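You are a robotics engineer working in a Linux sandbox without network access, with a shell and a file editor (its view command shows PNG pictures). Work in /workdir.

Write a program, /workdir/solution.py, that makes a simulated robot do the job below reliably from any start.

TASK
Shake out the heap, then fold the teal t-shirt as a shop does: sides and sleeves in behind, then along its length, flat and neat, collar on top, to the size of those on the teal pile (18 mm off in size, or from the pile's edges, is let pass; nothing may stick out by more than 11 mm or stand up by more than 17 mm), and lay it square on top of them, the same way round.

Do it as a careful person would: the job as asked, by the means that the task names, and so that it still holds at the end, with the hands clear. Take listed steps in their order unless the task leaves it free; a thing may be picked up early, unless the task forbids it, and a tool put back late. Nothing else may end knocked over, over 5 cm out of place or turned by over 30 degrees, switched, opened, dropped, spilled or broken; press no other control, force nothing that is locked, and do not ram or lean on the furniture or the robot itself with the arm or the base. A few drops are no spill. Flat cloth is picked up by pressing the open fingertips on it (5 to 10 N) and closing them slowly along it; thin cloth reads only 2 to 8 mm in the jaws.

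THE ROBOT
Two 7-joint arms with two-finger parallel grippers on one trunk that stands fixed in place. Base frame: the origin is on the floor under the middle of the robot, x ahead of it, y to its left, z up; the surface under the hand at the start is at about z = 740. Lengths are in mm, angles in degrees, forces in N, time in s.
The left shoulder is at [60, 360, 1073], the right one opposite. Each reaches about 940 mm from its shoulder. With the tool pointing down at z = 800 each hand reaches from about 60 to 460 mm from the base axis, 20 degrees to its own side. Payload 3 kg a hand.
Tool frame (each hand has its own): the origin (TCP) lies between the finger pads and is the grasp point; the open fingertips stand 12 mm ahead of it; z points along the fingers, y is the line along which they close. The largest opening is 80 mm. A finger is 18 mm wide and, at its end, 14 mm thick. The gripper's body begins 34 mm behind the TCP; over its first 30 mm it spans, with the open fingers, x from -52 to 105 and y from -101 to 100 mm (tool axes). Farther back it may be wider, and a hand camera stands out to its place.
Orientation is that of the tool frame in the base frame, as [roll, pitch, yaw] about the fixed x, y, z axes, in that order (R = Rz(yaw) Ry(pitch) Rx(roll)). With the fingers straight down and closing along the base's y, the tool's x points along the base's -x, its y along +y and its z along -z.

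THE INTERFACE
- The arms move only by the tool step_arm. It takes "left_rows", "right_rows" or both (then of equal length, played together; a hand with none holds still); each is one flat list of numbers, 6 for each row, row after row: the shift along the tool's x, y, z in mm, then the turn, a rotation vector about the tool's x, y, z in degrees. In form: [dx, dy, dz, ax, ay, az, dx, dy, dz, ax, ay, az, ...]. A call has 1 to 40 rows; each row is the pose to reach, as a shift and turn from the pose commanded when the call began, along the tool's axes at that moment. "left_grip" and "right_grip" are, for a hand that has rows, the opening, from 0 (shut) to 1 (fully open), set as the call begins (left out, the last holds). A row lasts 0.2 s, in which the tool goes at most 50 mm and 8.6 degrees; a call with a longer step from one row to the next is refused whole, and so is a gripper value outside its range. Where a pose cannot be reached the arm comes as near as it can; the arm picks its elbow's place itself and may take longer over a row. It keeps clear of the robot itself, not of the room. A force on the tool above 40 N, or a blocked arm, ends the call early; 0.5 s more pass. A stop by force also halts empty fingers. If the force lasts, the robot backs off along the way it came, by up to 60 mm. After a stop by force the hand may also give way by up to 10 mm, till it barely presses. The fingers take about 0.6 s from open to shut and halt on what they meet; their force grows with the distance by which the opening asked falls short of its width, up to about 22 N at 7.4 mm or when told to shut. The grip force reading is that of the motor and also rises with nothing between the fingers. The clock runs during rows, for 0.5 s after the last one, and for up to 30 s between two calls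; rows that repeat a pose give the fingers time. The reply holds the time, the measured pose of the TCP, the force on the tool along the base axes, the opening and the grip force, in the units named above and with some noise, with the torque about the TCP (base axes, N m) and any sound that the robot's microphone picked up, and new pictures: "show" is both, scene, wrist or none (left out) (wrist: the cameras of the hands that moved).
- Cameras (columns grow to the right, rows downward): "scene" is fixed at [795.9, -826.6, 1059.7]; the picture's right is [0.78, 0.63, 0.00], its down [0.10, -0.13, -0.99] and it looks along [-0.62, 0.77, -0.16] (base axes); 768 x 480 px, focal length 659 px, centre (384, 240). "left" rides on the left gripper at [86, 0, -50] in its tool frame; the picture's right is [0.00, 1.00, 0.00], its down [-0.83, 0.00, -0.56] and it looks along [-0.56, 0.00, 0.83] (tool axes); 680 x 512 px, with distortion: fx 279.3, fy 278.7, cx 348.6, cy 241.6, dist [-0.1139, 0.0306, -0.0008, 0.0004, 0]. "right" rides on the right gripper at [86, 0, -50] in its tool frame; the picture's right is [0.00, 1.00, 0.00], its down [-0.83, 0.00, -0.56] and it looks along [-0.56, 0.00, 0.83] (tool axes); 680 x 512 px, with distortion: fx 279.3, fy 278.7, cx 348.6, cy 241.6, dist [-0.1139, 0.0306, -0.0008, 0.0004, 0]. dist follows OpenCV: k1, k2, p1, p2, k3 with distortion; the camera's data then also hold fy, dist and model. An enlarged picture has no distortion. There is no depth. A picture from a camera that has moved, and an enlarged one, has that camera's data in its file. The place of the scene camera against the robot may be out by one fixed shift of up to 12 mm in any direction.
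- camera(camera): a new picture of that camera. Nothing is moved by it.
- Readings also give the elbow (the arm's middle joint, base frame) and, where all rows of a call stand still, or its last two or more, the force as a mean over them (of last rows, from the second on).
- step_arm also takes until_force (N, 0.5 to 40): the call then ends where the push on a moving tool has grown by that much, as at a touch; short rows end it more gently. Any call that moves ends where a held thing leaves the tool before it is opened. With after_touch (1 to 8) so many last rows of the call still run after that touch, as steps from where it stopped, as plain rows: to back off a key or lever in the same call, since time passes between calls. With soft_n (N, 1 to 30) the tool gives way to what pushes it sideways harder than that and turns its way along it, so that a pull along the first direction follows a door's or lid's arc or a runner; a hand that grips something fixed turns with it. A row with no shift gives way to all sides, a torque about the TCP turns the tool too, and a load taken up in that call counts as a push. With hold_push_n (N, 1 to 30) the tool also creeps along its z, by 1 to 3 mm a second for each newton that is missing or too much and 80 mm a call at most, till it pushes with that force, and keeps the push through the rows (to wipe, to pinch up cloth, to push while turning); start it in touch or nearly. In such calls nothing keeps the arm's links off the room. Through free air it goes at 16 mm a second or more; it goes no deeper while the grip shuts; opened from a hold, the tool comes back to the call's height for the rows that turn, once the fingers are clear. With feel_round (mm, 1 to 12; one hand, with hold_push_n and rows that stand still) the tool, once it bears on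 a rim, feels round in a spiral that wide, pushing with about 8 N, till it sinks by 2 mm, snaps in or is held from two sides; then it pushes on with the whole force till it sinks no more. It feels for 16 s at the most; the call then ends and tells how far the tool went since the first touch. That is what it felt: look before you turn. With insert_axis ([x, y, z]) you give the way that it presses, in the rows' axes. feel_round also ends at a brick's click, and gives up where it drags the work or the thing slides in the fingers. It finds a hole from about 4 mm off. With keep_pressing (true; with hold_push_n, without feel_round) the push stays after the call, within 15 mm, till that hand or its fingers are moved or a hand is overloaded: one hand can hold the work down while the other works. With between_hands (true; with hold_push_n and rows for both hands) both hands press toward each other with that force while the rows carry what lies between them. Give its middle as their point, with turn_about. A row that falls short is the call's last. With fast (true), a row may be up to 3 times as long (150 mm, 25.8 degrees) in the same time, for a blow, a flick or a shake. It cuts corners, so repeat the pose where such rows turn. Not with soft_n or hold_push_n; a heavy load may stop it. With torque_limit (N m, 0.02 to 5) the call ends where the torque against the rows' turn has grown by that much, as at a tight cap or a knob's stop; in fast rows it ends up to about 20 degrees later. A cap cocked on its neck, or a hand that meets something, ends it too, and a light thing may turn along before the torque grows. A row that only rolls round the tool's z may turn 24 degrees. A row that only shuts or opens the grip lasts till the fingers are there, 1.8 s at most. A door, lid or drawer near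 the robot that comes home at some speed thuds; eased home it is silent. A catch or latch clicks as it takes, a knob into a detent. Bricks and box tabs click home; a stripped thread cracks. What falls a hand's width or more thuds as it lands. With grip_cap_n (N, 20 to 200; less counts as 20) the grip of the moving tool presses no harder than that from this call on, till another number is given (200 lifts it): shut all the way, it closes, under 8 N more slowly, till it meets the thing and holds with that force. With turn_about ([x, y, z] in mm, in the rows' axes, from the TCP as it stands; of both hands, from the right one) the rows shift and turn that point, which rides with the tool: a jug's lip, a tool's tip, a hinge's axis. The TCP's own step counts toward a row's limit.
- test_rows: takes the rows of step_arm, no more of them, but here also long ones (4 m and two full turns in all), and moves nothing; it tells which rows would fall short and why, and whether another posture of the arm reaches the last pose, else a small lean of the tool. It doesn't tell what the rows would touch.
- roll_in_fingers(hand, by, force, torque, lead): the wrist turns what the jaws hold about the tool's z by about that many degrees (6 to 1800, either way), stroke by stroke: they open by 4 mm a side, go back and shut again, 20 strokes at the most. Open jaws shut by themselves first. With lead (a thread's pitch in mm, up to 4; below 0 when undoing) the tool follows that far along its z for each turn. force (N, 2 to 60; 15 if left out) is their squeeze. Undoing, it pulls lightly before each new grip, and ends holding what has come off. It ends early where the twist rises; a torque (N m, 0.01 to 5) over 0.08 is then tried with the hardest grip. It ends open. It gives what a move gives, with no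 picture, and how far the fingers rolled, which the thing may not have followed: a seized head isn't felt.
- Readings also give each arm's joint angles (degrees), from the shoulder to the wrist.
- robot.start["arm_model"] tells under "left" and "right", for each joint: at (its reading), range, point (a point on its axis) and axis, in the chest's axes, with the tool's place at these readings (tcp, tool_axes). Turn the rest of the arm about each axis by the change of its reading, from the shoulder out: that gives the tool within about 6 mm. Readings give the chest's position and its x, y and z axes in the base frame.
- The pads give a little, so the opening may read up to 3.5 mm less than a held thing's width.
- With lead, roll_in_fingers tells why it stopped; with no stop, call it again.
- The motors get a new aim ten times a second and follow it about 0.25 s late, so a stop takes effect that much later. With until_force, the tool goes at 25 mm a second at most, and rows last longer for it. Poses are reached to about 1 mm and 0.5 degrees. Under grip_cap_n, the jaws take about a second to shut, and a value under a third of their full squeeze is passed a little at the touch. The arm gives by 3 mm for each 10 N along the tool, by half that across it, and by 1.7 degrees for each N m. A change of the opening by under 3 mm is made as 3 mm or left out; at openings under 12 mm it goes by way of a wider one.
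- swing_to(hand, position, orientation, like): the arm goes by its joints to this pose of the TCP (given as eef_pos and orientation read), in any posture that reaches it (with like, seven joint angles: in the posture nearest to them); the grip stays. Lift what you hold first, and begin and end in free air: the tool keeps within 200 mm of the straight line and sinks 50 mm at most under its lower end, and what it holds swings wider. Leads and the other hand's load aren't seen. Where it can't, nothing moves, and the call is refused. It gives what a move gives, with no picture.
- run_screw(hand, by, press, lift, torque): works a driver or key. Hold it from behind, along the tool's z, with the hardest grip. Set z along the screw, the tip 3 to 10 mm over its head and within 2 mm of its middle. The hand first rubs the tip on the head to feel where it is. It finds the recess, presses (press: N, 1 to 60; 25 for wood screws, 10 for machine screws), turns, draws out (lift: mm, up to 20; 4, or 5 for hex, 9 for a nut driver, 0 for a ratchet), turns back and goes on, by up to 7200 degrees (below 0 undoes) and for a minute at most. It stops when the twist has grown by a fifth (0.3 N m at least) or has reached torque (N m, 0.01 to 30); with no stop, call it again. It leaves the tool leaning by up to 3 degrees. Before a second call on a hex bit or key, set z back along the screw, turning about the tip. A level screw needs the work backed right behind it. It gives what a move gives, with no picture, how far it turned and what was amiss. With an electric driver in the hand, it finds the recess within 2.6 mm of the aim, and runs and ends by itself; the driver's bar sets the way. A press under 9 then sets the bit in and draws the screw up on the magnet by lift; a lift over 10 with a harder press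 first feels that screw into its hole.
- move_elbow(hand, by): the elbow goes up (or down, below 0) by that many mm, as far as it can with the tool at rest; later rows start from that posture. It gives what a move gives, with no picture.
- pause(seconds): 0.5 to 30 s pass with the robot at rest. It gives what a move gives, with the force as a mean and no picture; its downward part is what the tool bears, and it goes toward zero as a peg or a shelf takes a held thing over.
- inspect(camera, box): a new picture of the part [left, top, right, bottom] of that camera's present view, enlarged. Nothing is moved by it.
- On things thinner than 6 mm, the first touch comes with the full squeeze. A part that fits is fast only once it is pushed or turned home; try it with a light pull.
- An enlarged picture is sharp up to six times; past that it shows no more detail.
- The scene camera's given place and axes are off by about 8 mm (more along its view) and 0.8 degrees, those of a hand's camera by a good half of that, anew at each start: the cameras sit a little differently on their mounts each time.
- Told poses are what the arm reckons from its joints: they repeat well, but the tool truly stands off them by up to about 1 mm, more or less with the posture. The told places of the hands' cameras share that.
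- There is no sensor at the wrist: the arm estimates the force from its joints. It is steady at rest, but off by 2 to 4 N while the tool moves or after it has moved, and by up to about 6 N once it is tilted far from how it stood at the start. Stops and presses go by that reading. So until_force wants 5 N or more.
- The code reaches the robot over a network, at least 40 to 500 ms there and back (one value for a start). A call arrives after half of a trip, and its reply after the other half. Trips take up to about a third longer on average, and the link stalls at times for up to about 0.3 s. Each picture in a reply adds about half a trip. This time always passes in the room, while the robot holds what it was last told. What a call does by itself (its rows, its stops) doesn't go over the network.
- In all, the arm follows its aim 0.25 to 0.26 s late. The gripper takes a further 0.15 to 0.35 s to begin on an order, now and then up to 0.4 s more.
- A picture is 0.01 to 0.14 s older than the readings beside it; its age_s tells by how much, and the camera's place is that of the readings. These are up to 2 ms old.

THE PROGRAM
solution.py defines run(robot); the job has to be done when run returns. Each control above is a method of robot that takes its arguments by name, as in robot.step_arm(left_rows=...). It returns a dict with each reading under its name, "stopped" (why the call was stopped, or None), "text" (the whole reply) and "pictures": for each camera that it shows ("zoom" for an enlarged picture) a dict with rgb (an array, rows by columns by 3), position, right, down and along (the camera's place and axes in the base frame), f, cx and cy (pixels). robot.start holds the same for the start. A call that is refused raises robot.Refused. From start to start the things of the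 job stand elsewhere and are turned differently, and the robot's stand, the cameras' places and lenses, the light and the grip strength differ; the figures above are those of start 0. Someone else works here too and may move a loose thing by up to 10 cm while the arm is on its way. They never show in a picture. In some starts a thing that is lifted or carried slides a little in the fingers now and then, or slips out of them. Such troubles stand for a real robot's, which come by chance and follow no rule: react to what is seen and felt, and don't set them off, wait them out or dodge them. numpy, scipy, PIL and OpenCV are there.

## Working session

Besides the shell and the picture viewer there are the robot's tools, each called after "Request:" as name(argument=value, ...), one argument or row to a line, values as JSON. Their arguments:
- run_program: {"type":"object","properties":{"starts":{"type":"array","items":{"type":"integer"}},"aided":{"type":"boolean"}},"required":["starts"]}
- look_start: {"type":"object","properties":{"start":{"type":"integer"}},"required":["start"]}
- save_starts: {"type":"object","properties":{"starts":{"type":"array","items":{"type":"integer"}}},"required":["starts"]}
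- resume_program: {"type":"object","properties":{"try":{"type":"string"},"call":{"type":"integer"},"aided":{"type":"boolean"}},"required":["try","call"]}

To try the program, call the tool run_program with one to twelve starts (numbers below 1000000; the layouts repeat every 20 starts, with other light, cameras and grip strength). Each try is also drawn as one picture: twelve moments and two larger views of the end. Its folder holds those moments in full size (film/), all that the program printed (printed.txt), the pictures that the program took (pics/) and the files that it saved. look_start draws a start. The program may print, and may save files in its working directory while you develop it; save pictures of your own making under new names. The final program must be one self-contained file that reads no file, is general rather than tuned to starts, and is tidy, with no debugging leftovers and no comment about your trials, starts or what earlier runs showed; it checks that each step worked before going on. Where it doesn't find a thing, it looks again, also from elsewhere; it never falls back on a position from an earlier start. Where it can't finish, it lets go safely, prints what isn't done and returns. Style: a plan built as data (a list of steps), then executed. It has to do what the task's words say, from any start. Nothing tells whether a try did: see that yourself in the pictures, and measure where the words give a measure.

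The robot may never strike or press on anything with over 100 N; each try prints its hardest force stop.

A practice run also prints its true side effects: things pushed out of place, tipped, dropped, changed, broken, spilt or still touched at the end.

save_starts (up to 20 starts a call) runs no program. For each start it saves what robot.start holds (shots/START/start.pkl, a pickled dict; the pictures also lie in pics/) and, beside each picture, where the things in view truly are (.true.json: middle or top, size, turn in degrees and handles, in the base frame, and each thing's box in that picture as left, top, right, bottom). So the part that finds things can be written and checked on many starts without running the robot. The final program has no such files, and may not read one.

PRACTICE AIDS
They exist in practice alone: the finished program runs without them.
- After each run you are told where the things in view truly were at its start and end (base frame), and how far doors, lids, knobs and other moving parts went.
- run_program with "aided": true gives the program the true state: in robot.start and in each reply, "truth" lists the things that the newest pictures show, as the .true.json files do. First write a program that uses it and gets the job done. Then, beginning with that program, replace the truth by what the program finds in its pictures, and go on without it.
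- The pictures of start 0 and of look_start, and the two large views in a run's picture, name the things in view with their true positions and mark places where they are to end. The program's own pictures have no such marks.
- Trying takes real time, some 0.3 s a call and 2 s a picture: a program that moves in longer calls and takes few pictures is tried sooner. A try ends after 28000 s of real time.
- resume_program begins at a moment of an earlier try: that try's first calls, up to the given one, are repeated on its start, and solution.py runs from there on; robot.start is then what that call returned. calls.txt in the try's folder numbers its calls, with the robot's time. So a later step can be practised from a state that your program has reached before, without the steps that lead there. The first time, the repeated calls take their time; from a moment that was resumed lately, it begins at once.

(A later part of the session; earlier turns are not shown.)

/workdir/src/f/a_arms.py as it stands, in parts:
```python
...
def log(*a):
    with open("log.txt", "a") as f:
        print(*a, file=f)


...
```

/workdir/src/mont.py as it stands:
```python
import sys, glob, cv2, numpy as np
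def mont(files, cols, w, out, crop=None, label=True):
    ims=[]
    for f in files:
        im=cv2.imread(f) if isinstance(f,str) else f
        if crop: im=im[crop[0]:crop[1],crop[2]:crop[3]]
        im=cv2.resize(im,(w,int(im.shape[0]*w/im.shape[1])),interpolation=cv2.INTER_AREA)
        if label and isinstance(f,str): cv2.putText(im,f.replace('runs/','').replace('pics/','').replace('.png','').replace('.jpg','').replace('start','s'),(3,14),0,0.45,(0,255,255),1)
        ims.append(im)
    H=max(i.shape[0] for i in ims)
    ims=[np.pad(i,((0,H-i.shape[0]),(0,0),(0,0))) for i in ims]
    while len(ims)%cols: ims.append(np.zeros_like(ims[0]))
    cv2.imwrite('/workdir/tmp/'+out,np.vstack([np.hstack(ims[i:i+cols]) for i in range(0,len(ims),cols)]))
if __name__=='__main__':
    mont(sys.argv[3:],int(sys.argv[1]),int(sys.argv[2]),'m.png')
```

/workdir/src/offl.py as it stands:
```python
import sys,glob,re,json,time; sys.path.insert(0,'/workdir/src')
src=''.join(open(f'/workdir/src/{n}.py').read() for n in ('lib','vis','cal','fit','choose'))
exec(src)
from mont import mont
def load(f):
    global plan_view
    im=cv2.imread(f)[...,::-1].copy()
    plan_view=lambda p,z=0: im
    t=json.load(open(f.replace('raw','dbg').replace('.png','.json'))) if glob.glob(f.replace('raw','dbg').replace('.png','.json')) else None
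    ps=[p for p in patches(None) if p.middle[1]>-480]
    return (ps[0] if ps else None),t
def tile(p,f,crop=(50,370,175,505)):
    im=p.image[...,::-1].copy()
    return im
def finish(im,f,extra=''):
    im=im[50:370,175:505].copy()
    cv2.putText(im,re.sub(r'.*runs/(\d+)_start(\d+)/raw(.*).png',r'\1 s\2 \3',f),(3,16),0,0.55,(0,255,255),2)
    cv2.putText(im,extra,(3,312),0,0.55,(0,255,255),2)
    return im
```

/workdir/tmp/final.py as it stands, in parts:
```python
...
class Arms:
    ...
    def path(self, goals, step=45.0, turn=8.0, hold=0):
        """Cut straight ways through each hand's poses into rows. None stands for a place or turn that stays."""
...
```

```bash
cd /workdir; cat > src/res.py <<'E'
"""Per-start digest of a dev run."""
import sys,glob,json,re,numpy as np
run=sys.argv[1]
for d in sorted(glob.glob(f'runs/{run}_start*'),key=lambda d:int(d.split('start')[1])):
    L=open(d+'/log.txt').read(); out=[]
    for n in ('foldside','foldlength','laid','pre','smooth','done'):
        f=sorted(glob.glob(f'{d}/dbg*_{n}.json'))
        if f:
            t=json.load(open(f[-1])); c=np.array(t['own_corners']); out.append(f"{n} D={np.linalg.norm(c[0,:2]-c[1,:2]):.0f} z={t['top_z']:.0f}")
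    print('==',d.split('/')[1],re.search(r"^\{.*\}",L,re.M)[0]); print('    ',' | '.join(out))
    ev=[]
    for l in L.split('\n'):
        if l.startswith('STATE'): m=re.match(r'STATE (\w+) area \S+ (.*) (\w+) print (\w+)',l); ev.append(m[1]+('P' if m[4]=='True' else ''))
        elif l.startswith(('TROUBLE','FAILED','MISSED','STRIP','PACKET','CLEAR','SWING')): ev.append(l[:90])
        elif l.startswith('OUTLINE') and 'done' not in l: ev.append(l.split('] ')[0]+']')
        elif re.match(r'#\d+ .*SHORT',l): ev.append(l.split(' t=')[0])
        elif re.match(r'#\d+ .*stop=(?!None)',l) and not re.match(r'#\d+ (spread:1[34]|slide_pile:15)',l): ev.append(l.split(' t=')[0]+l.split('stop=')[1][:70])
    print('    ',' | '.join(ev))
E
python3 src/res.py 016; NAME=done python3 src/final.py 016 0 1 2 3 4 5 6 7 9 13 14 17 | cut -c1-250
```

```text
== 016_start0 {'half': (90, 103), 'hem_depth': 24, 'lay_step': 25, 'tuck': 0}
     foldside D=34 z=785 | foldlength D=57 z=777 | laid D=112 z=817 | smooth D=112 z=815 | done D=112 z=815
     diagonal | #41 pinch:11 stopped in row 1 (left hand): the force on the tool passed its limit a | sleeves | hem | MISSED edge | MISSED edge | STRIP [539.  33.] -179.4 477 195 | PACKET [403.  32.] -179.8 241 203 0.94 | OUTLINE laid [-10.4, 2.2, -2.1, 6.3] | OUTLINE smooth [-10.5, 2.4, 1.5, 6.6]
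== 016_start1 {'half': (85, 105), 'hem_depth': 24, 'lay_step': 48, 'tuck': 0}
     foldside D=11 z=781 | foldlength D=24 z=778 | laid D=131 z=819 | smooth D=132 z=812 | done D=133 z=812
     diagonal | hem | STRIP [530.  17.] -173.4 476 190 | PACKET [384.  -0.] -173.2 250 194 0.94 | OUTLINE laid [-8.6, 12.4, -3.2, -5.2] | OUTLINE smooth [-8.6, 10.6, 0.7, -3.4]
== 016_start2 {'half': (93, 101), 'hem_depth': 24, 'lay_step': 25, 'tuck': 108}
     foldside D=33 z=769 | foldlength D=41 z=779 | laid D=111 z=824 | pre D=110 z=815 | smooth D=110 z=815 | done D=110 z=816
     diagonal | sleeves | hem | STRIP [533.  12.] 177.7 478 194 | PACKET [397.  18.] 175.4 245 200 0.96 | OUTLINE laid [-2.4, 5.5, 4.1, -6.0] | OUTLINE smooth [-2.5, 5.7, 5.7, -5.7]
== 016_start3 {'half': (90, 103), 'hem_depth': 33, 'lay_step': 48, 'tuck': 108}
     foldside D=23 z=774 | foldlength D=39 z=775 | laid D=134 z=819 | pre D=134 z=813 | smooth D=130 z=814 | done D=130 z=813
     diagonal | sleeves | hem | STRIP [525.  22.] -178.2 482 193 | PACKET [385.  15.] -178.0 252 197 0.95 | OUTLINE laid [-7.0, 16.3, -2.3, 3.7] | OUTLINE smooth [-6.9, 13.9, 1.3, 0.2] | FAILED pat it flat the shirt's edges lie [-7.0, 14.0, 1.0, 0.0] mm outside the pile's
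== 016_start4 {'half': (85, 105), 'hem_depth': 33, 'lay_step': 25, 'tuck': 113}
     foldside D=8 z=774 | foldlength D=76 z=781 | laid D=85 z=819 | pre D=85 z=811 | smooth D=85 z=811 | done D=84 z=811
     diagonal | #41 pinch:6 stopped in row 3 (left hand): the force on the tool passed its limit a | sleeves | hem | STRIP [528.  18.] 179.4 483 187 | PACKET [389.  15.] 179.4 250 193 0.94 | OUTLINE laid [-4.8, -1.4, 0.6, 0.1] | OUTLINE smooth [-4.8, -2.5, 4.3, 0.4]
== 016_start5 {'half': (93, 101), 'hem_depth': 33, 'lay_step': 48, 'tuck': 113}
     foldside D=40 z=784 | foldlength D=60 z=778 | laid D=122 z=823 | pre D=123 z=818 | smooth D=123 z=818 | done D=123 z=818
     diagonal | sleeves | sleeves | hem | STRIP [532.  19.] 179.4 478 200 | PACKET [389.  18.] -179.7 248 207 0.93 | OUTLINE laid [-10.5, -0.4, 1.2, 1.9] | OUTLINE smooth [-10.4, -0.7, 3.4, 1.5]
== 016_start6 {'half': (90, 103), 'hem_depth': 24, 'lay_step': 25, 'tuck': 0}
     foldside D=29 z=777 | foldlength D=37 z=785 | laid D=154 z=818 | smooth D=154 z=811 | done D=153 z=811
     #23 pinch:11 stopped in row 1 (left hand): the force on the tool passed its limit a | diagonalP | sleevesP | hemP | cuff | sleeves | hem | STRIP [539.  11.] 179.2 479 191 | PACKET [390.  18.] 178.8 249 198 0.95 | OUTLINE laid [-5.9, 9.6, -1.8, -0.6] | OUTLINE smooth [-5.9, 9.8, 2.9, 0.8]
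== 016_start7 {'half': (85, 105), 'hem_depth': 24, 'lay_step': 48, 'tuck': 0}
     foldside D=11 z=776 | foldlength D=51 z=780 | laid D=113 z=816 | smooth D=114 z=812 | done D=115 z=812
     diagonal | sleeves | hem | STRIP [529.  11.] 178.9 475 187 | PACKET [381.  12.] 179.5 249 194 0.94 | OUTLINE laid [-8.5, 3.8, 0.2, 3.1] | OUTLINE smooth [-8.4, 5.4, 4.6, 3.2]
== 016_start9 {'half': (90, 103), 'hem_depth': 33, 'lay_step': 48, 'tuck': 108}
     foldside D=28 z=776 | foldlength D=28 z=782 | laid D=78 z=821 | pre D=78 z=813 | smooth D=78 z=813 | done D=77 z=813
     diagonalP | sleevesP | hemP | cuff | sleeves | hem | MISSED edge | MISSED edge | STRIP [532.  16.] 178.4 480 190 | PACKET [390.  19.] 177.7 249 193 0.96 | OUTLINE laid [-7.5, -5.3, -1.9, -7.2] | OUTLINE smooth [-7.4, -5.4, 1.6, -8.9]
== 016_start13 {'half': (85, 105), 'hem_depth': 24, 'lay_step': 48, 'tuck': 0}
     foldside D=19 z=772 | foldlength D=16 z=775 | laid D=81 z=817 | smooth D=81 z=811 | done D=81 z=811
     diagonal | sleeves | hem | STRIP [541.  17.] 179.0 480 189 | PACKET [397.  22.] 178.6 246 194 0.95 | OUTLINE laid [-14.7, -6.5, 2.8, 4.2] | OUTLINE smooth [-14.7, -5.7, 5.1, 4.2]
== 016_start14 {'half': (93, 101), 'hem_depth': 24, 'lay_step': 25, 'tuck': 108}
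     foldside D=49 z=771 | foldlength D=68 z=780 | laid D=160 z=822 | pre D=162 z=815 | smooth D=158 z=817 | done D=160 z=817
     diagonalP | sleevesP | hemP | cuff | sleeves | hem | STRIP [536.  22.] -176.4 473 196 | PACKET [397.  17.] -177.5 247 203 0.93 | OUTLINE laid [-2.9, 11.4, -3.0, -3.1] | OUTLINE smooth [-3.0, 5.7, 3.3, 0.4]
== 016_start17 {'half': (93, 101), 'hem_depth': 33, 'lay_step': 48, 'tuck': 113}
     foldside D=32 z=776 | foldlength D=42 z=776 | laid D=96 z=816 | pre D=95 z=811 | smooth D=96 z=811 | done D=95 z=811
     diagonalP | tip | sleeves | tip | sleeves | hem | MISSED edge | STRIP [528.  22.] 177.9 479 198 | PACKET [381.  29.] 177.9 257 198 0.94 | OUTLINE laid [-0.7, -0.5, 0.3, -1.8] | OUTLINE smooth [1.1, -0.9, 3.3, -1.5]
0 s -121.0 117.0 t -116.0 108.0 top 815.0 mid [-11, -6] N [105, -29] own [[106, 52], [120, -59], [4, 36], [46, -2]] corners [[-120, -108, 799], [116, -113, 788], [100, 110, 774], [-115, 98, 789]]
1 s -136.0 106.0 t -604.0 -382.0 top 812.0 mid [-23, -494] N [90, -505] own [[111, -408], [98, -540], [13, -458], [-6, -541]] corners [[-133, -586, 798], [94, -599, 779], [105, -381, 774], [-126, -395, 793]]
2 s -128.0 120.0 t -105.0 112.0 top 816.0 mid [-17, 0] N [111, 2] own [[102, 54], [103, -56], [9, 38], [31, -46]] corners [[-116, 98, 805], [-124, -100, 801], [100, -107, 791], [90, 117, 782]]
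3 s -122.0 118.0 t -115.0 116.0 top 813.0 mid [-11, -2] N [105, -1] own [[116, 79], [116, -51], [32, 31], [12, -46]] corners [[-117, -101, 793], [114, -105, 788], [110, 108, 784], [-117, 95, 795]]
4 s -125.0 119.0 t -111.0 103.0 top 811.0 mid [-16, -1] N [96, 0] own [[120, 46], [113, -38], [23, 41], [27, -54]] corners [[-122, 91, 793], [-124, -91, 799], [112, -100, 793], [112, 106, 789]]
5 s -123.0 114.0 t -112.0 105.0 top 818.0 mid [-17, -5] N [103, -5] own [[115, 57], [101, -65], [-9, 17], [-14, -7]] corners [[-120, 98, 787], [-118, -106, 788], [94, -95, 795], [112, 108, 786]]
6 s -125.0 119.0 t -112.0 114.0 top 811.0 mid [-15, 1] N [96, 1] own [[114, 80], [120, -73], [18, 30], [34, -43]] corners [[-129, 84, 794], [-115, -102, 793], [119, -104, 792], [106, 119, 764]]
7 s -127.0 113.0 t -114.0 110.0 top 812.0 mid [-17, -1] N [93, 5] own [[117, 76], [111, -38], [32, 22], [20, -49]] corners [[-123, -95, 788], [108, -106, 776], [110, 115, 778], [-123, 92, 793]]
9 s -135.0 111.0 t -93.0 115.0 top 813.0 mid [-24, 8] N [84, 4] own [[103, 62], [107, -15], [1, 43], [20, -10]] corners [[-125, -96, 791], [107, -86, 784], [97, 116, 781], [-136, 100, 793]]
13 s -127.0 109.0 t -114.0 98.0 top 811.0 mid [-17, -6] N [94, -15] own [[106, 31], [110, -50], [1, 34], [15, -44]] corners [[-124, -97, 791], [110, -112, 783], [108, 101, 782], [-124, 91, 794]]
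14 s -125.0 121.0 t -110.0 114.0 top 817.0 mid [-15, -2] N [96, -2] own [[102, 89], [125, -69], [10, 31], [30, -22]] corners [[-113, -106, 793], [120, -102, 786], [90, 127, 766], [-122, 94, 789]]
17 s -126.0 123.0 t -108.0 105.0 top 811.0 mid [-15, -1] N [98, -1] own [[106, 38], [123, -56], [18, 45], [26, -4]] corners [[-121, 97, 789], [-115, -102, 791], [118, -99, 791], [109, 96, 784]]
```

View /workdir/tmp/m.png

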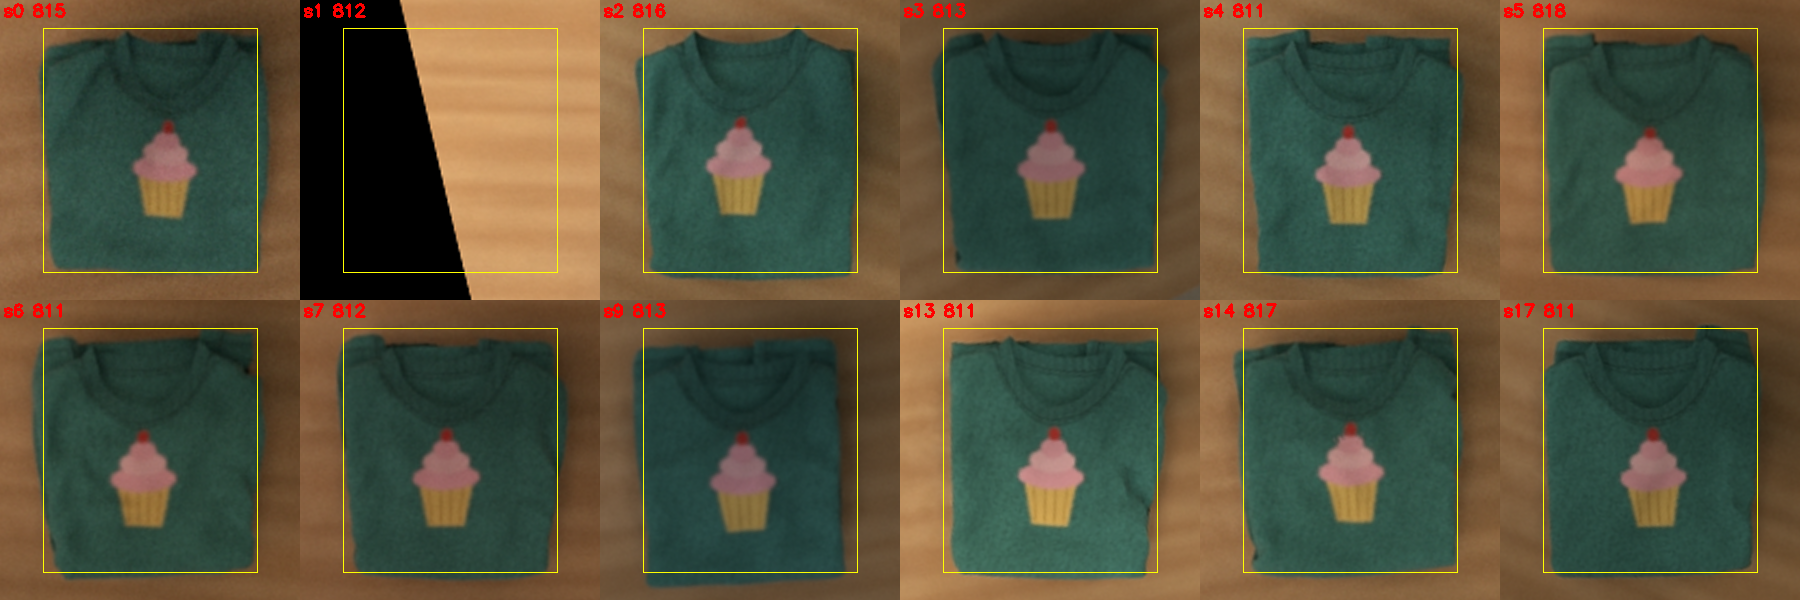

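```bash
cd /workdir; for x in "0 41" "4 41" "6 23"; do set -- $x; echo "== s$1"; awk -v n=$2 '/^#/{k=substr($1,2)+0} k>=n-2 && k<=n+1' runs/016_start$1/log.txt | cut -c1-230; done; for s in 0 9 17; do echo == s$s; grep -B12 -m1 MISSED runs/016_start$s/log.txt | cut -c1-150; done
```

```text
== s0
#39 pinch:5  t=122.8 wall=815 stop=None
   l p=[725.5, 285.7, 765.0] err=1.5/0.1 F=[-0.3, 0.6, 0.3] w=47.5 q=[-7, 48, 15, 96, -18, 38, -101]
   r p=[480.1, -20.3, 763.6] err=0.8/0.2 F=[-0.7, 3.5, 0.8] w=48.1 q=[28, 32, 9, 127, -13, 22, 15]
#40 pinch:6  t=124.6 wall=827 stop=None
   l p=[724.6, 286.8, 753.3] err=3.7/0.2 F=[-2.6, 0.0, 8.4] w=47.9 q=[-7, 49, 14, 96, -18, 37, -100]
   r p=[481.7, -20.3, 756.1] err=1.5/0.4 F=[-0.3, 0.9, 6.7] w=48.1 q=[29, 33, 8, 126, -13, 21, 16]
#41 pinch:11  t=126.0 wall=839 stop=stopped in row 1 (left hand): the force on the tool passed its limit at 40 N (the readings are from after the stop); the commanded pose is now the measured one
   l p=[724.9, 286.8, 753.8] err=2.2/0.2 F=[0.3, -0.6, 0.2] w=18.5 q=[-7, 49, 14, 96, -18, 37, -100]
   r p=[482.2, -20.6, 756.9] err=2.2/0.6 F=[-0.3, 2.2, 2.0] w=35.3 q=[30, 33, 8, 126, -14, 21, 16]
#42 pinch:13  t=128.8 wall=864 stop=None
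   l p=[725.3, 286.6, 753.8] err=0.7/0.1 F=[-0.5, -0.5, 0.0] w=4.6 q=[-7, 49, 14, 96, -18, 37, -100]
   r p=[481.7, -20.2, 756.7] err=0.3/0.6 F=[-1.1, 3.0, 3.2] w=4.6 q=[30, 33, 8, 126, -14, 21, 16]
== s4
#40 pinch:5  t=117.5 wall=944 stop=None
   l p=[700.2, 290.5, 766.4] err=2.4/0.4 F=[-0.1, 0.3, -0.3] w=47.5 q=[-6, 44, 12, 104, -15, 34, -127]
   r p=[392.6, -98.5, 763.1] err=2.2/0.4 F=[-0.8, 0.0, -0.2] w=47.5 q=[34, 22, 3, 149, -5, 9, 1]
#41 pinch:6  t=118.6 wall=953 stop=stopped in row 3 (left hand): the force on the tool passed its limit at 40 N (the readings are from after the stop); the commanded pose is now the measured one
   l p=[699.0, 291.9, 752.9] err=4.3/0.1 F=[1.0, 0.5, 1.5] w=47.5 q=[-6, 45, 12, 103, -16, 33, -127]
   r p=[393.3, -99.9, 754.8] err=2.2/0.3 F=[-1.1, -0.2, 1.6] w=47.5 q=[34, 23, 2, 149, -5, 8, 1]
#42 pinch:9  t=119.4 wall=960 stop=None
   l p=[699.0, 291.9, 754.2] err=0.1/0.1 F=[1.0, 0.4, 1.0] w=47.5 q=[-6, 45, 12, 103, -16, 33, -127]
== s6
#21 pinch:5  t=59.4 wall=381 stop=None
   l p=[555.2, -146.6, 763.9] err=1.2/0.1 F=[-0.5, 0.2, 1.1] w=48.0 q=[55, 53, -11, 85, 13, 43, 111]
#22 pinch:6  t=60.8 wall=401 stop=None
   l p=[554.3, -147.3, 754.0] err=3.0/0.1 F=[-0.5, 0.7, -0.1] w=48.0 q=[55, 55, -11, 84, 13, 43, 111]
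#23 pinch:11  t=62.1 wall=421 stop=stopped in row 1 (left hand): the force on the tool passed its limit at 40 N (the readings are from after the stop); the commanded pose is now the measured one
   l p=[555.3, -148.3, 752.0] err=2.4/0.1 F=[-0.9, 1.2, 0.7] w=3.5 q=[55, 55, -11, 84, 13, 43, 111]
#24 pinch:13  t=63.5 wall=442 stop=None
   l p=[554.2, -146.9, 754.3] err=0.5/0.1 F=[-0.6, 1.0, -1.0] w=3.5 q=[55, 54, -11, 84, 13, 42, 111]
== s0
#62 fold_side:14  t=194.6 wall=1259 stop=None
   l p=[753.9, 202.3, 899.4] err=0.7/0.2 F=[0.9, -0.3, 0.9] w=79.6 q=[0, 41, 16, 86, -13, 55, 20]
   r p=[460.6, -75.0, 870.6] err=0.8/0.2 F=[-0.3, 2.4, -1.7] w=80.0 q=[38, 11, -2, 139, 1, 30, 34]
#63 pinch:5  t=197.5 wall=1267 stop=None
   l p=[753.9, 199.3, 764.1] err=0.8/0.2 F=[2.2, 0.1, 0.2] w=21.4 q=[3, 54, 13, 84, -15, 44, 22]
   r p=[368.1, 219.0, 763.6] err=0.6/0.3 F=[-0.1, 2.4, -1.6] w=22.1 q=[59, 45, 3, 100, -4, 35, 63]
#64 pinch:6  t=199.3 wall=1279 stop=None
   l p=[754.8, 198.6, 755.1] err=2.0/0.2 F=[-0.2, 0.6, 6.1] w=21.4 q=[3, 55, 12, 83, -15, 43, 22]
   r p=[368.4, 219.4, 756.5] err=1.0/0.4 F=[-2.0, 1.9, 6.9] w=21.8 q=[60, 46, 3, 100, -4, 34, 63]
#65 pinch:11  t=200.8 wall=1292 stop=None
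   l p=[755.3, 188.5, 755.4] err=1.8/0.3 F=[1.0, 0.4, 6.7] w=2.7 q=[4, 56, 12, 82, -15, 44, 23]
   r p=[368.7, 209.2, 756.9] err=2.2/0.1 F=[0.0, 4.2, 5.3] w=0.0 q=[59, 45, 3, 102, -4, 33, 63]
MISSED edge
== s9
#104 fold_side:14  t=312.4 wall=2283 stop=None
   l p=[757.3, 182.5, 900.0] err=2.8/0.6 F=[0.6, 0.0, -0.5] w=79.9 q=[12, 41, 3, 84, -3, 55, 16]
   r p=[459.5, -74.4, 870.3] err=0.8/0.2 F=[1.3, 2.7, 0.4] w=79.9 q=[48, 11, -12, 139, 4, 30, 32]
#105 pinch:5  t=315.8 wall=2297 stop=None
   l p=[756.6, 176.0, 764.6] err=1.5/0.5 F=[0.6, 0.9, 0.5] w=21.8 q=[12, 54, 3, 81, -4, 44, 16]
   r p=[373.0, 235.2, 764.2] err=0.9/0.4 F=[-0.8, 1.4, 1.8] w=22.6 q=[66, 47, -4, 96, 5, 37, 60]
#106 pinch:6  t=317.3 wall=2316 stop=None
   l p=[756.7, 176.2, 754.6] err=2.8/0.6 F=[1.2, 0.0, 5.7] w=21.8 q=[12, 56, 3, 81, -4, 43, 15]
   r p=[373.7, 234.9, 756.8] err=0.3/0.1 F=[-0.1, 2.4, 3.1] w=22.6 q=[66, 48, -4, 96, 5, 37, 61]
#107 pinch:11  t=319.2 wall=2339 stop=None
   l p=[756.5, 165.5, 754.8] err=1.4/0.5 F=[0.0, 2.7, 6.7] w=3.0 q=[13, 56, 3, 80, -4, 43, 16]
   r p=[373.2, 224.3, 757.1] err=0.5/0.1 F=[-0.2, 3.6, 4.1] w=0.0 q=[66, 47, -4, 98, 5, 35, 60]
MISSED edge
== s17
#127 fold_side:14  t=393.2 wall=2836 stop=None
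   l p=[753.0, 176.1, 899.9] err=1.0/0.1 F=[-0.6, 0.2, 1.3] w=80.1 q=[7, 41, 10, 84, -8, 55, 19]
   r p=[459.9, -75.4, 870.1] err=0.4/0.2 F=[1.1, 0.8, -0.7] w=80.1 q=[50, 11, -14, 139, 5, 30, 32]
#128 pinch:5  t=396.0 wall=2841 stop=None
   l p=[753.6, 172.9, 764.1] err=0.2/0.3 F=[0.1, -0.4, 1.4] w=22.2 q=[8, 55, 8, 82, -10, 45, 18]
   r p=[381.9, 245.5, 764.2] err=0.7/0.3 F=[0.6, 0.8, -1.6] w=21.6 q=[66, 49, -5, 92, 6, 39, 61]
#129 pinch:6  t=397.6 wall=2849 stop=None
   l p=[753.8, 173.1, 756.1] err=1.0/0.2 F=[-0.4, -0.6, 2.2] w=22.2 q=[8, 56, 8, 81, -10, 44, 18]
   r p=[382.2, 245.2, 755.7] err=1.4/0.4 F=[0.8, 2.3, 5.6] w=21.6 q=[66, 50, -5, 92, 6, 38, 61]
#130 pinch:11  t=399.1 wall=2856 stop=None
   l p=[753.2, 161.4, 756.0] err=0.7/0.4 F=[-2.0, 1.7, 4.2] w=2.2 q=[9, 56, 8, 80, -10, 44, 19]
   r p=[382.2, 235.0, 755.9] err=1.9/0.2 F=[0.5, 2.6, 5.3] w=0.0 q=[66, 49, -5, 94, 6, 37, 60]
MISSED edge
```

```bash
cd /workdir; grep -n "route" src/e9.py src/e10.py src/e5.py | head -30; awk '/def fold_length/,/def inspect_pile/' src/e10.py | cut -c1-220
```

```text
src/e9.py:339:        out = up if V["route"] in "AC" else -up
src/e9.py:363:        route = self.V["route"]
src/e9.py:364:        if route in "CD":
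src/e9.py:369:        if route == "A":
src/e9.py:375:        if route == "A":
src/e9.py:394:        offsets = {h: SIDE[h] * (width / 2 - 25) for h in HANDS} if V["route"] in "AB" else {"right": 0.0}
src/e9.py:396:        if V["route"] == "A":
src/e9.py:408:        if V["route"] == "A":
src/e9.py:456:        if self.V["route"] in "CD":
src/e9.py:471:             left=sides[k % 8], right=sides[(k + 3 + k // 8) % 8], route="ABCD"[k % 4], end_depth=(24, 32, 18)[k // 4], end_slant=(12, 0, 12)[k // 4],
src/e10.py:334:        out = up if V["route"] == "A" else -up
src/e10.py:367:        route = self.V["route"]
src/e10.py:368:        if route in "CD":
src/e10.py:373:        if route == "A":
src/e10.py:379:        if route == "A":
src/e10.py:398:        offsets = {h: SIDE[h] * (width / 2 - 25) for h in HANDS} if V["route"] in "AB" else {"right": 0.0}
src/e10.py:400:        if V["route"] == "A":
src/e10.py:412:        if V["route"] == "A":
src/e10.py:458:        if self.V["route"] in "CD":
src/e10.py:471:             left=sides[k % 5], right=sides[(k + 2 + k // 5) % 5], route="AB"[k % 2], end_depth=(24, 24, 18)[k // 4], end_short=(0, 5, 10)[k // 2 % 3],
    def fold_length(self):
        A, V = self.arms, self.V
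        _, body = self.flat
        strip = self.look("strip", TABLE + 8)
        middle, up, length, width = box_of(strip, body.up)
        log("STRIP", middle.round(), round(heading(up), 1), round(length), round(width))
        log("   widths", [round((strip.edge(middle + k * up, left_of(up)) - strip.edge(middle + k * up, -left_of(up))) @ left_of(up)) for k in range(-210, 211, 35)])
        line = middle + (3 + np.clip((484 - length) / 2, 0, 4)) * up
        out = up if V["route"] == "A" else -up
        across = left_of(up) * np.sign(left_of(up)[1])
        self.pinch_edges({h: (strip.edge(middle + SIDE[h] * (width / 2 - 24) * across, out), out) for h in HANDS}, ACROSS, V["end_depth"])
        self.turn_over({h: line for h in HANDS}, -out, ACROSS, TABLE + 34, V["end_short"], V["end_release"])
        packet = self.look("packet", TABLE + 14, (min(line[0] - 120 * out[0] + 40, 590), MID, 1180), side=line[0] - 120 * out[0])
        self.packet = (packet, *box_of(packet, -out))
        log("PACKET", self.packet[1].round(), round(heading(self.packet[2]), 1), round(self.packet[3]), round(self.packet[4]))

    def push_pile(self, way, s, slant):
        """Slide the pile along a way, to the left (s = 1) or right, with the open fingers against its side."""
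        A, V = self.arms, self.V
        gap = 9 * np.cos(np.radians(slant)) + 12 * np.sin(np.radians(slant)) - (3 if slant else 0)

        def pose(c, deg, gap):
            n = s * left_of(toward(deg))
            return at(c - n * (107.5 + gap), V["push_z"]), lean(down(90 + deg), n, slant)

        p, R = pose(*way[0], gap + 30)
        A.move({"right": [(at(p, 900), R), (p, R)]}, grip={"right": 1}, tag="beside")
        k = 0
        for _ in range(15):
            rows = [pose(c, deg, gap) for c, deg in way[k:]]
            r = A.move({"right": rows}, step=V["push_step"], may_stop=True, tag="push", **V["push_kw"])
            if not r["stopped"]:
                break
            k += int(np.argmin([np.linalg.norm(q - A.cmd["right"][0]) for q, _ in rows]))
            A.move({"right": pose(*way[k], gap + 15)}, tag="JAM")
        else:
            raise Trouble("the pile would not slide")
        A.move({"right": pose(*way[-1], gap + 25)}, tag="off")
        self.pile_at = way[-1][0]

    def fetch_pile(self):
        route = self.V["route"]
        if route in "CD":
            return
        _, middle, open_end, length, _ = self.packet
        self.measure_pile()
        here = (self.pile_at, heading(self.pile_up))
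        if route == "A":
            way = course(here, (middle - (length / 2 + 147) * open_end, heading(open_end)))
        else:
            way = min((course(here, (vec(x, -258), deg)) for x in (460, 480, 500) for deg in (-12, -6, 0, 6, 12)), key=sharpest)
        log("COURSE", way[-1], round(250 * sharpest(way)))
        self.push_pile(way, 1, 0)
        if route == "A":
            A = self.arms
            A.move({"right": [(at(A.cmd["right"][0], 930), None), ((self.pile_at[0] + 50, self.pile_at[1], 1100), down(0, -25))]}, hold=1, tag="fetched look")
            self.untwist()
            pile = min(patches(A.picture("right"), 775), key=lambda p: np.linalg.norm(p.middle - self.pile_at))
            dump("fetched", pile, [self.pile_at], A.truth)
            if pile.area < 56000 and pile.shows_print:
                self.pile_at, self.pile_up, length, width = box_of(pile, pile.pink.mean(0) - pile.print.mean(0))
            else:
                log("MERGED")
                self.pile_up = toward(way[-1][1])
            log("PILE fetched", self.pile_at.round(1), round(heading(self.pile_up), 1), A.boxes)
        else:
            self.measure_pile("fetched")

    def transfer(self):
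        A, V = self.arms, self.V
        packet, middle, open_end, length, width = self.packet
        across = left_of(open_end) * np.sign(left_of(open_end)[1])
        offsets = {h: SIDE[h] * (width / 2 - 25) for h in HANDS} if V["route"] in "AB" else {"right": 0.0}
        edges = {h: (packet.edge(middle + t * across, -open_end), -open_end) for h, t in offsets.items()}
        if V["route"] == "A":
            A.move({h: (at(q + 60 * open_end, 950), down(ACROSS[h])) for h, (q, _) in edges.items()}, tag="pre")
        self.pinch_edges(edges, ACROSS, V["deep"], 6, TABLE + 8)
        held = {h: A.cmd[h][0] for h in offsets}
        inset = np.mean([(p[:2] - middle) @ open_end for p in held.values()]) + length / 2
        hang, up = length - inset + 12, self.pile_up
        log("inset", inset)

        def over_pile(h, before, z, slant=0):
            q = self.pile_at + (inset - length / 2 - 2 + before) * up + offsets[h] * left_of(up)
            return at(q, PILE_TOP + z), lean(down(closing(up, ACROSS[h])), up, slant)

        if V["route"] == "A":
            A.move({h: [(held[h] + at(25 * open_end, 65), None), over_pile(h, 235, 65)] for h in offsets}, step=25, tag="raise")
            way = [(120, 55, 6)]
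        else:
            arc = np.linspace(0, np.pi / 2, 7)[1:]
            A.move({h: [(p + at(open_end * 0.9 * hang * (1 - np.cos(a)), hang * np.sin(a)), down(closing(open_end, ACROSS[h]))) for a in arc]
                    + [(at(p[:2] + 0.6 * hang * open_end, PILE_TOP + hang + 45), None)] for h, p in held.items()}, step=30, tag="raise")
            A.move({h: over_pile(h, hang + 35, hang + 45) for h in offsets}, step=30, turn=6, hold=3, tag="carry", show="scene")
            way = [(hang + 30, hang + 5, 0), (hang - 5, hang - 45, 0), (100, 85, V["lay_slant"] / 2)]
        self.holding(offsets)
        way += [(30, 40 + V["lay_drop"], V["lay_slant"]), (0, 28 + V["lay_drop"], V["lay_slant"])]
        A.move({h: [over_pile(h, *w) for w in way] for h in offsets}, step=25, hold=1, tag="lay", show="wrist")
        self.let_go(list(offsets), V["lay_release"][0], {h: -up * V["lay_release"][1] for h in offsets})
        if "left" in offsets:
            A.move({"left": [(A.cmd["left"][0] + (40, 0, 80), None), PARK["left"]]}, tag="park")

    def inspect_pile(self, name):
```

```bash
cd /workdir; cat > src/cuffs.py <<'E'
import sys,glob,re; sys.path.insert(0,'/workdir/src')
import cv2,numpy as np
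from mont import mont
run=sys.argv[1]; ims=[]
for s in sys.argv[2:]:
    d=f'runs/{run}_start{s}'; L=open(d+'/log.txt').read()
    parts=re.split(r'#\d+ fold_side:1[345] ',L)[1:]
    parts=[p for p in parts if 'pinch' in p.split('FOLD')[0]]
    views=[sorted(glob.glob(d+'/raw*_layout.png'))[-1],sorted(glob.glob(d+'/raw*_foldside.png'))[-2]]
    for part,f,h in zip(parts[-2:],views,'rl'):
        part=part.split('fold_over')[0]
        P=[eval(m) for m in re.findall(r'#\d+ pinch:6 .*\n(?:   . .*\n)?   '+h+r' p=(\[.*?\])',part)]
        W=re.findall(r'#\d+ pinch:11 .*\n(?:   . .*\n)?   '+h+r' p=.*?w=(\S+)',part)
        im=cv2.imread(f); x,y=P[0][:2]; r,c=int((950-x)/2),int((700-y)/2)
        t=cv2.resize(np.clip(im[r-45:r+30,c-37:c+38]*1.7,0,255).astype('u1'),None,fx=4,fy=4,interpolation=cv2.INTER_CUBIC)
        px=lambda x,y:(int(((700-y)/2-c+37.5)*4),int(((950-x)/2-r+45.5)*4))
        for sg in (1,-1): cv2.rectangle(t,px(x+9,y+sg*11),px(x-9,y+sg*25),(0,255,255),1)
        cv2.putText(t,f's{s}{h} '+','.join(W),(3,16),0,0.55,(0,0,255),2); ims.append(t)
mont(ims,6,300,'m.png')
E
python3 src/cuffs.py 016 0 1 2 3 4 5 6 7 9 13 14 17
```

```text
(no output)
```

View /workdir/tmp/m.png

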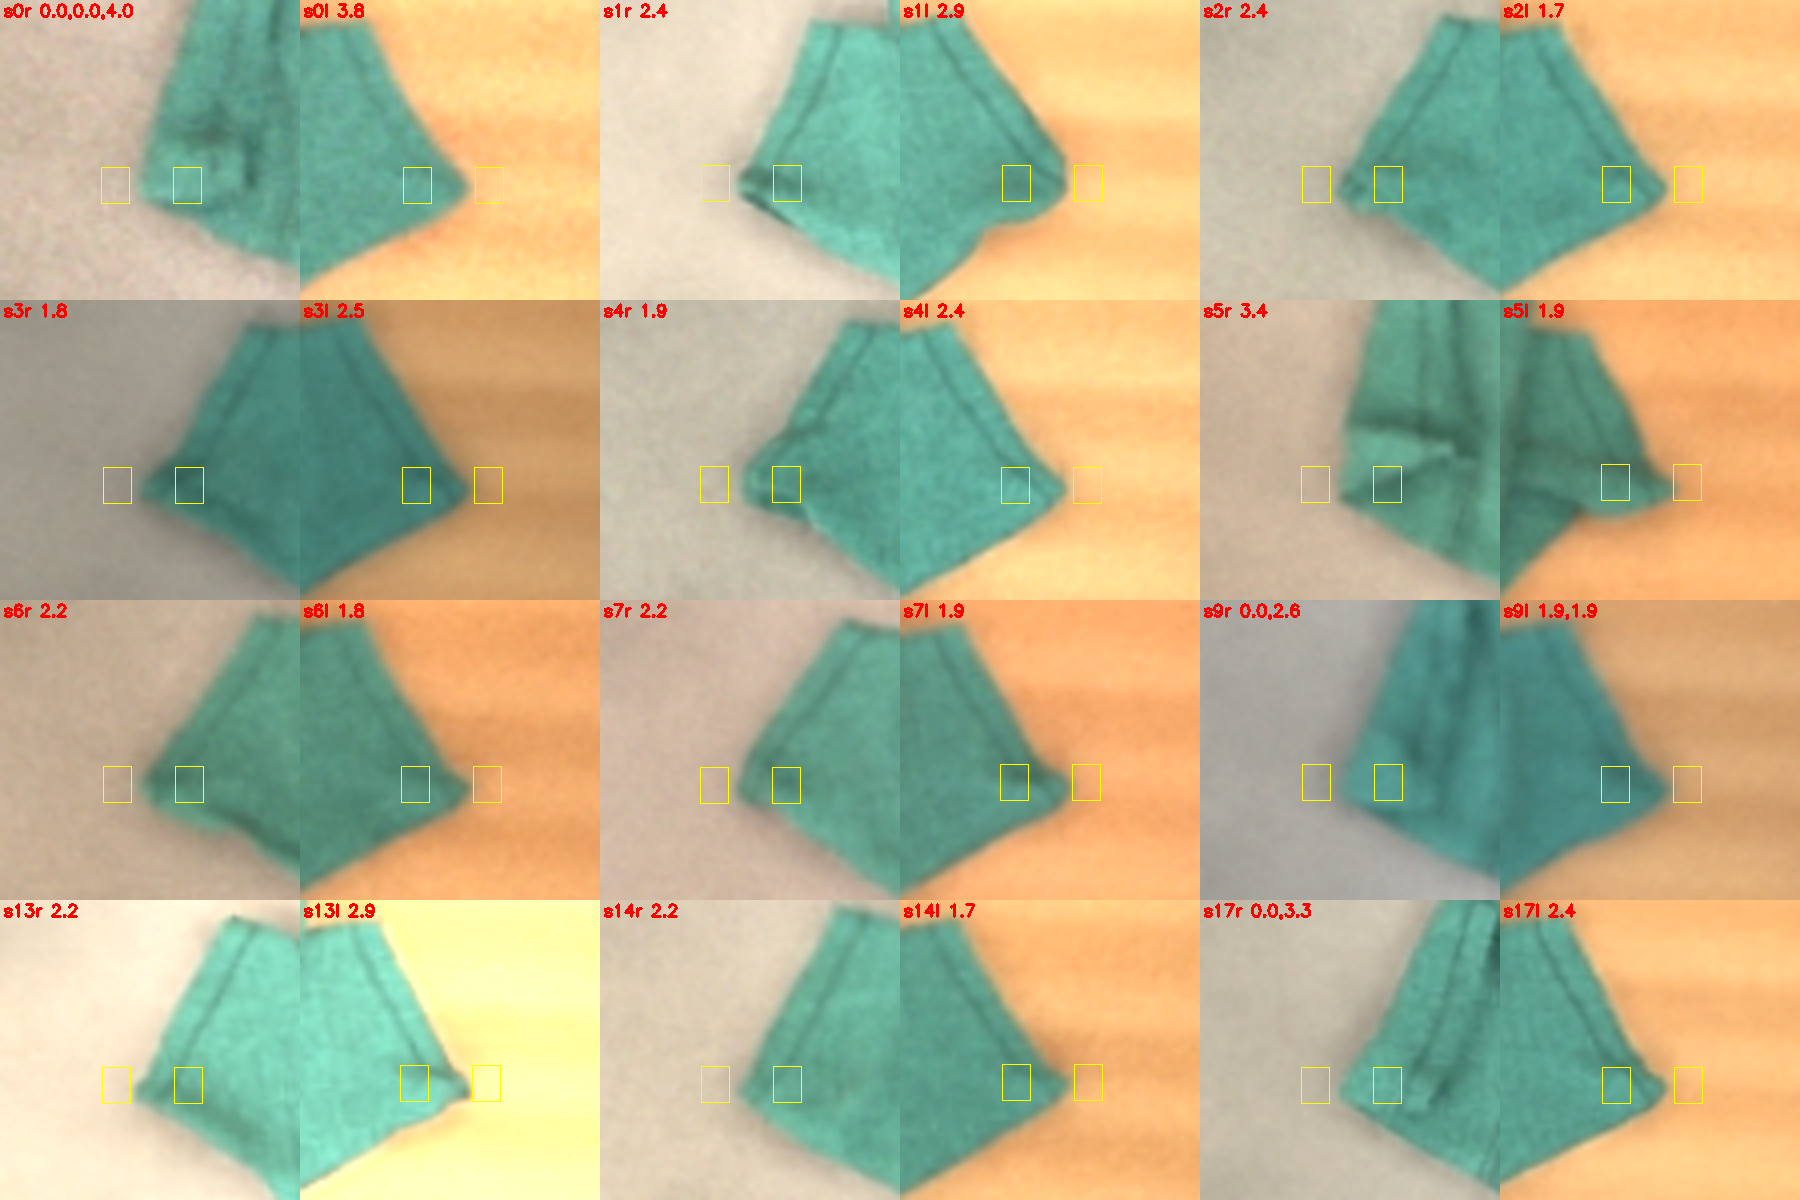

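```bash
cd /workdir; for s in 14 6; do grep -E "calibration|^PACKET|^PILE|slide_pile:22|lay_on_pile:17" runs/016_start$s/log.txt | cut -c1-150; done; n=$(grep -m1 "slide_pile:22" runs/016_start14/log.txt | sed 's/#\([0-9]*\).*/\1/'); sed -n "$((n-2)),$((n+4))p" runs/016_start14/calls.txt | cut -c1-160; head -3 runs/016_start14/calls.txt | cut -c1-200
```

```text
calibration 53 2194 [1.76, 2.14, -14.15, -0.32, 0.14, -0.14, 0.56, 0.54, 2.78, -0.14, -0.38, 0.47]
PILE [ 539.3 -676.5] -7.2 [([538.0, -676.0, 771.0], -7.0, 0), ([547.0, -679.0, 750.0], -9.0, 0)]
PACKET [397.  17.] -177.5 247 203 0.93
PILE [ 538.7 -677. ] -7.3 [([538.0, -676.0, 771.0], -7.0, 0), ([547.0, -679.0, 750.0], -9.0, 0)]
#139 slide_pile:22  t=411.5 wall=2605 stop=None
PILE [ 498.2 -246.8] 2.6 [([497.0, -245.0, 771.0], 3.0, 0), ([507.0, -249.0, 750.0], 0.0, 0)]
#145 lay_on_pile:17  t=428.9 wall=2682 stop=None
PILE [ 493.2 -245.5] 3.9 [([497.0, -246.0, 771.0], 2.0, 0), ([507.0, -249.0, 750.0], 0.0, 0)]
#168 slide_pile:22  t=529.9 wall=3076 stop=None
PILE [ 542.1 -671.2] -8.0 [([546.0, -672.0, 771.0], -10.0, 0), ([553.0, -685.0, 750.0], -12.0, 0)]
calibration 54 2300 [-1.91, 2.61, 1.93, -0.2, -0.54, 0.25, 0.08, 5.03, 9.59, 0.38, 0.26, -0.26]
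PILE [ 563.2 -667.3] 3.6 [([564.0, -666.0, 771.0], 4.0, 0), ([575.0, -658.0, 750.0], 2.0, 0)]
PACKET [390.  18.] 178.8 249 198 0.95
PILE [ 563.7 -666.9] 4.0 [([564.0, -666.0, 771.0], 4.0, 0), ([575.0, -658.0, 750.0], 2.0, 0)]
#138 slide_pile:22  t=400.5 wall=2563 stop=None
PILE [ 501.5 -246.9] 2.7 [([501.0, -245.0, 771.0], 2.0, 0), ([511.0, -248.0, 750.0], 0.0, 0)]
#144 lay_on_pile:17  t=415.8 wall=2641 stop=None
PILE [ 495.9 -243.2] 4.2 [([501.0, -245.0, 771.0], 2.0, 0), ([511.0, -248.0, 750.0], 0.0, 0)]
#168 slide_pile:22  t=502.9 wall=3035 stop=None
PILE [ 567.3 -659.6] 2.6 [([572.0, -660.0, 771.0], 1.0, 0), ([580.0, -662.0, 750.0], 0.0, 0)]
137 410.4 s step_arm
138 411.5 s step_arm
139 415.9 s step_arm
140 416.1 s camera
141 420.3 s step_arm
142 422.3 s step_arm
143 424.8 s step_arm
1 2.9 s step_arm
2 5.6 s step_arm
3 8.3 s step_arm
```

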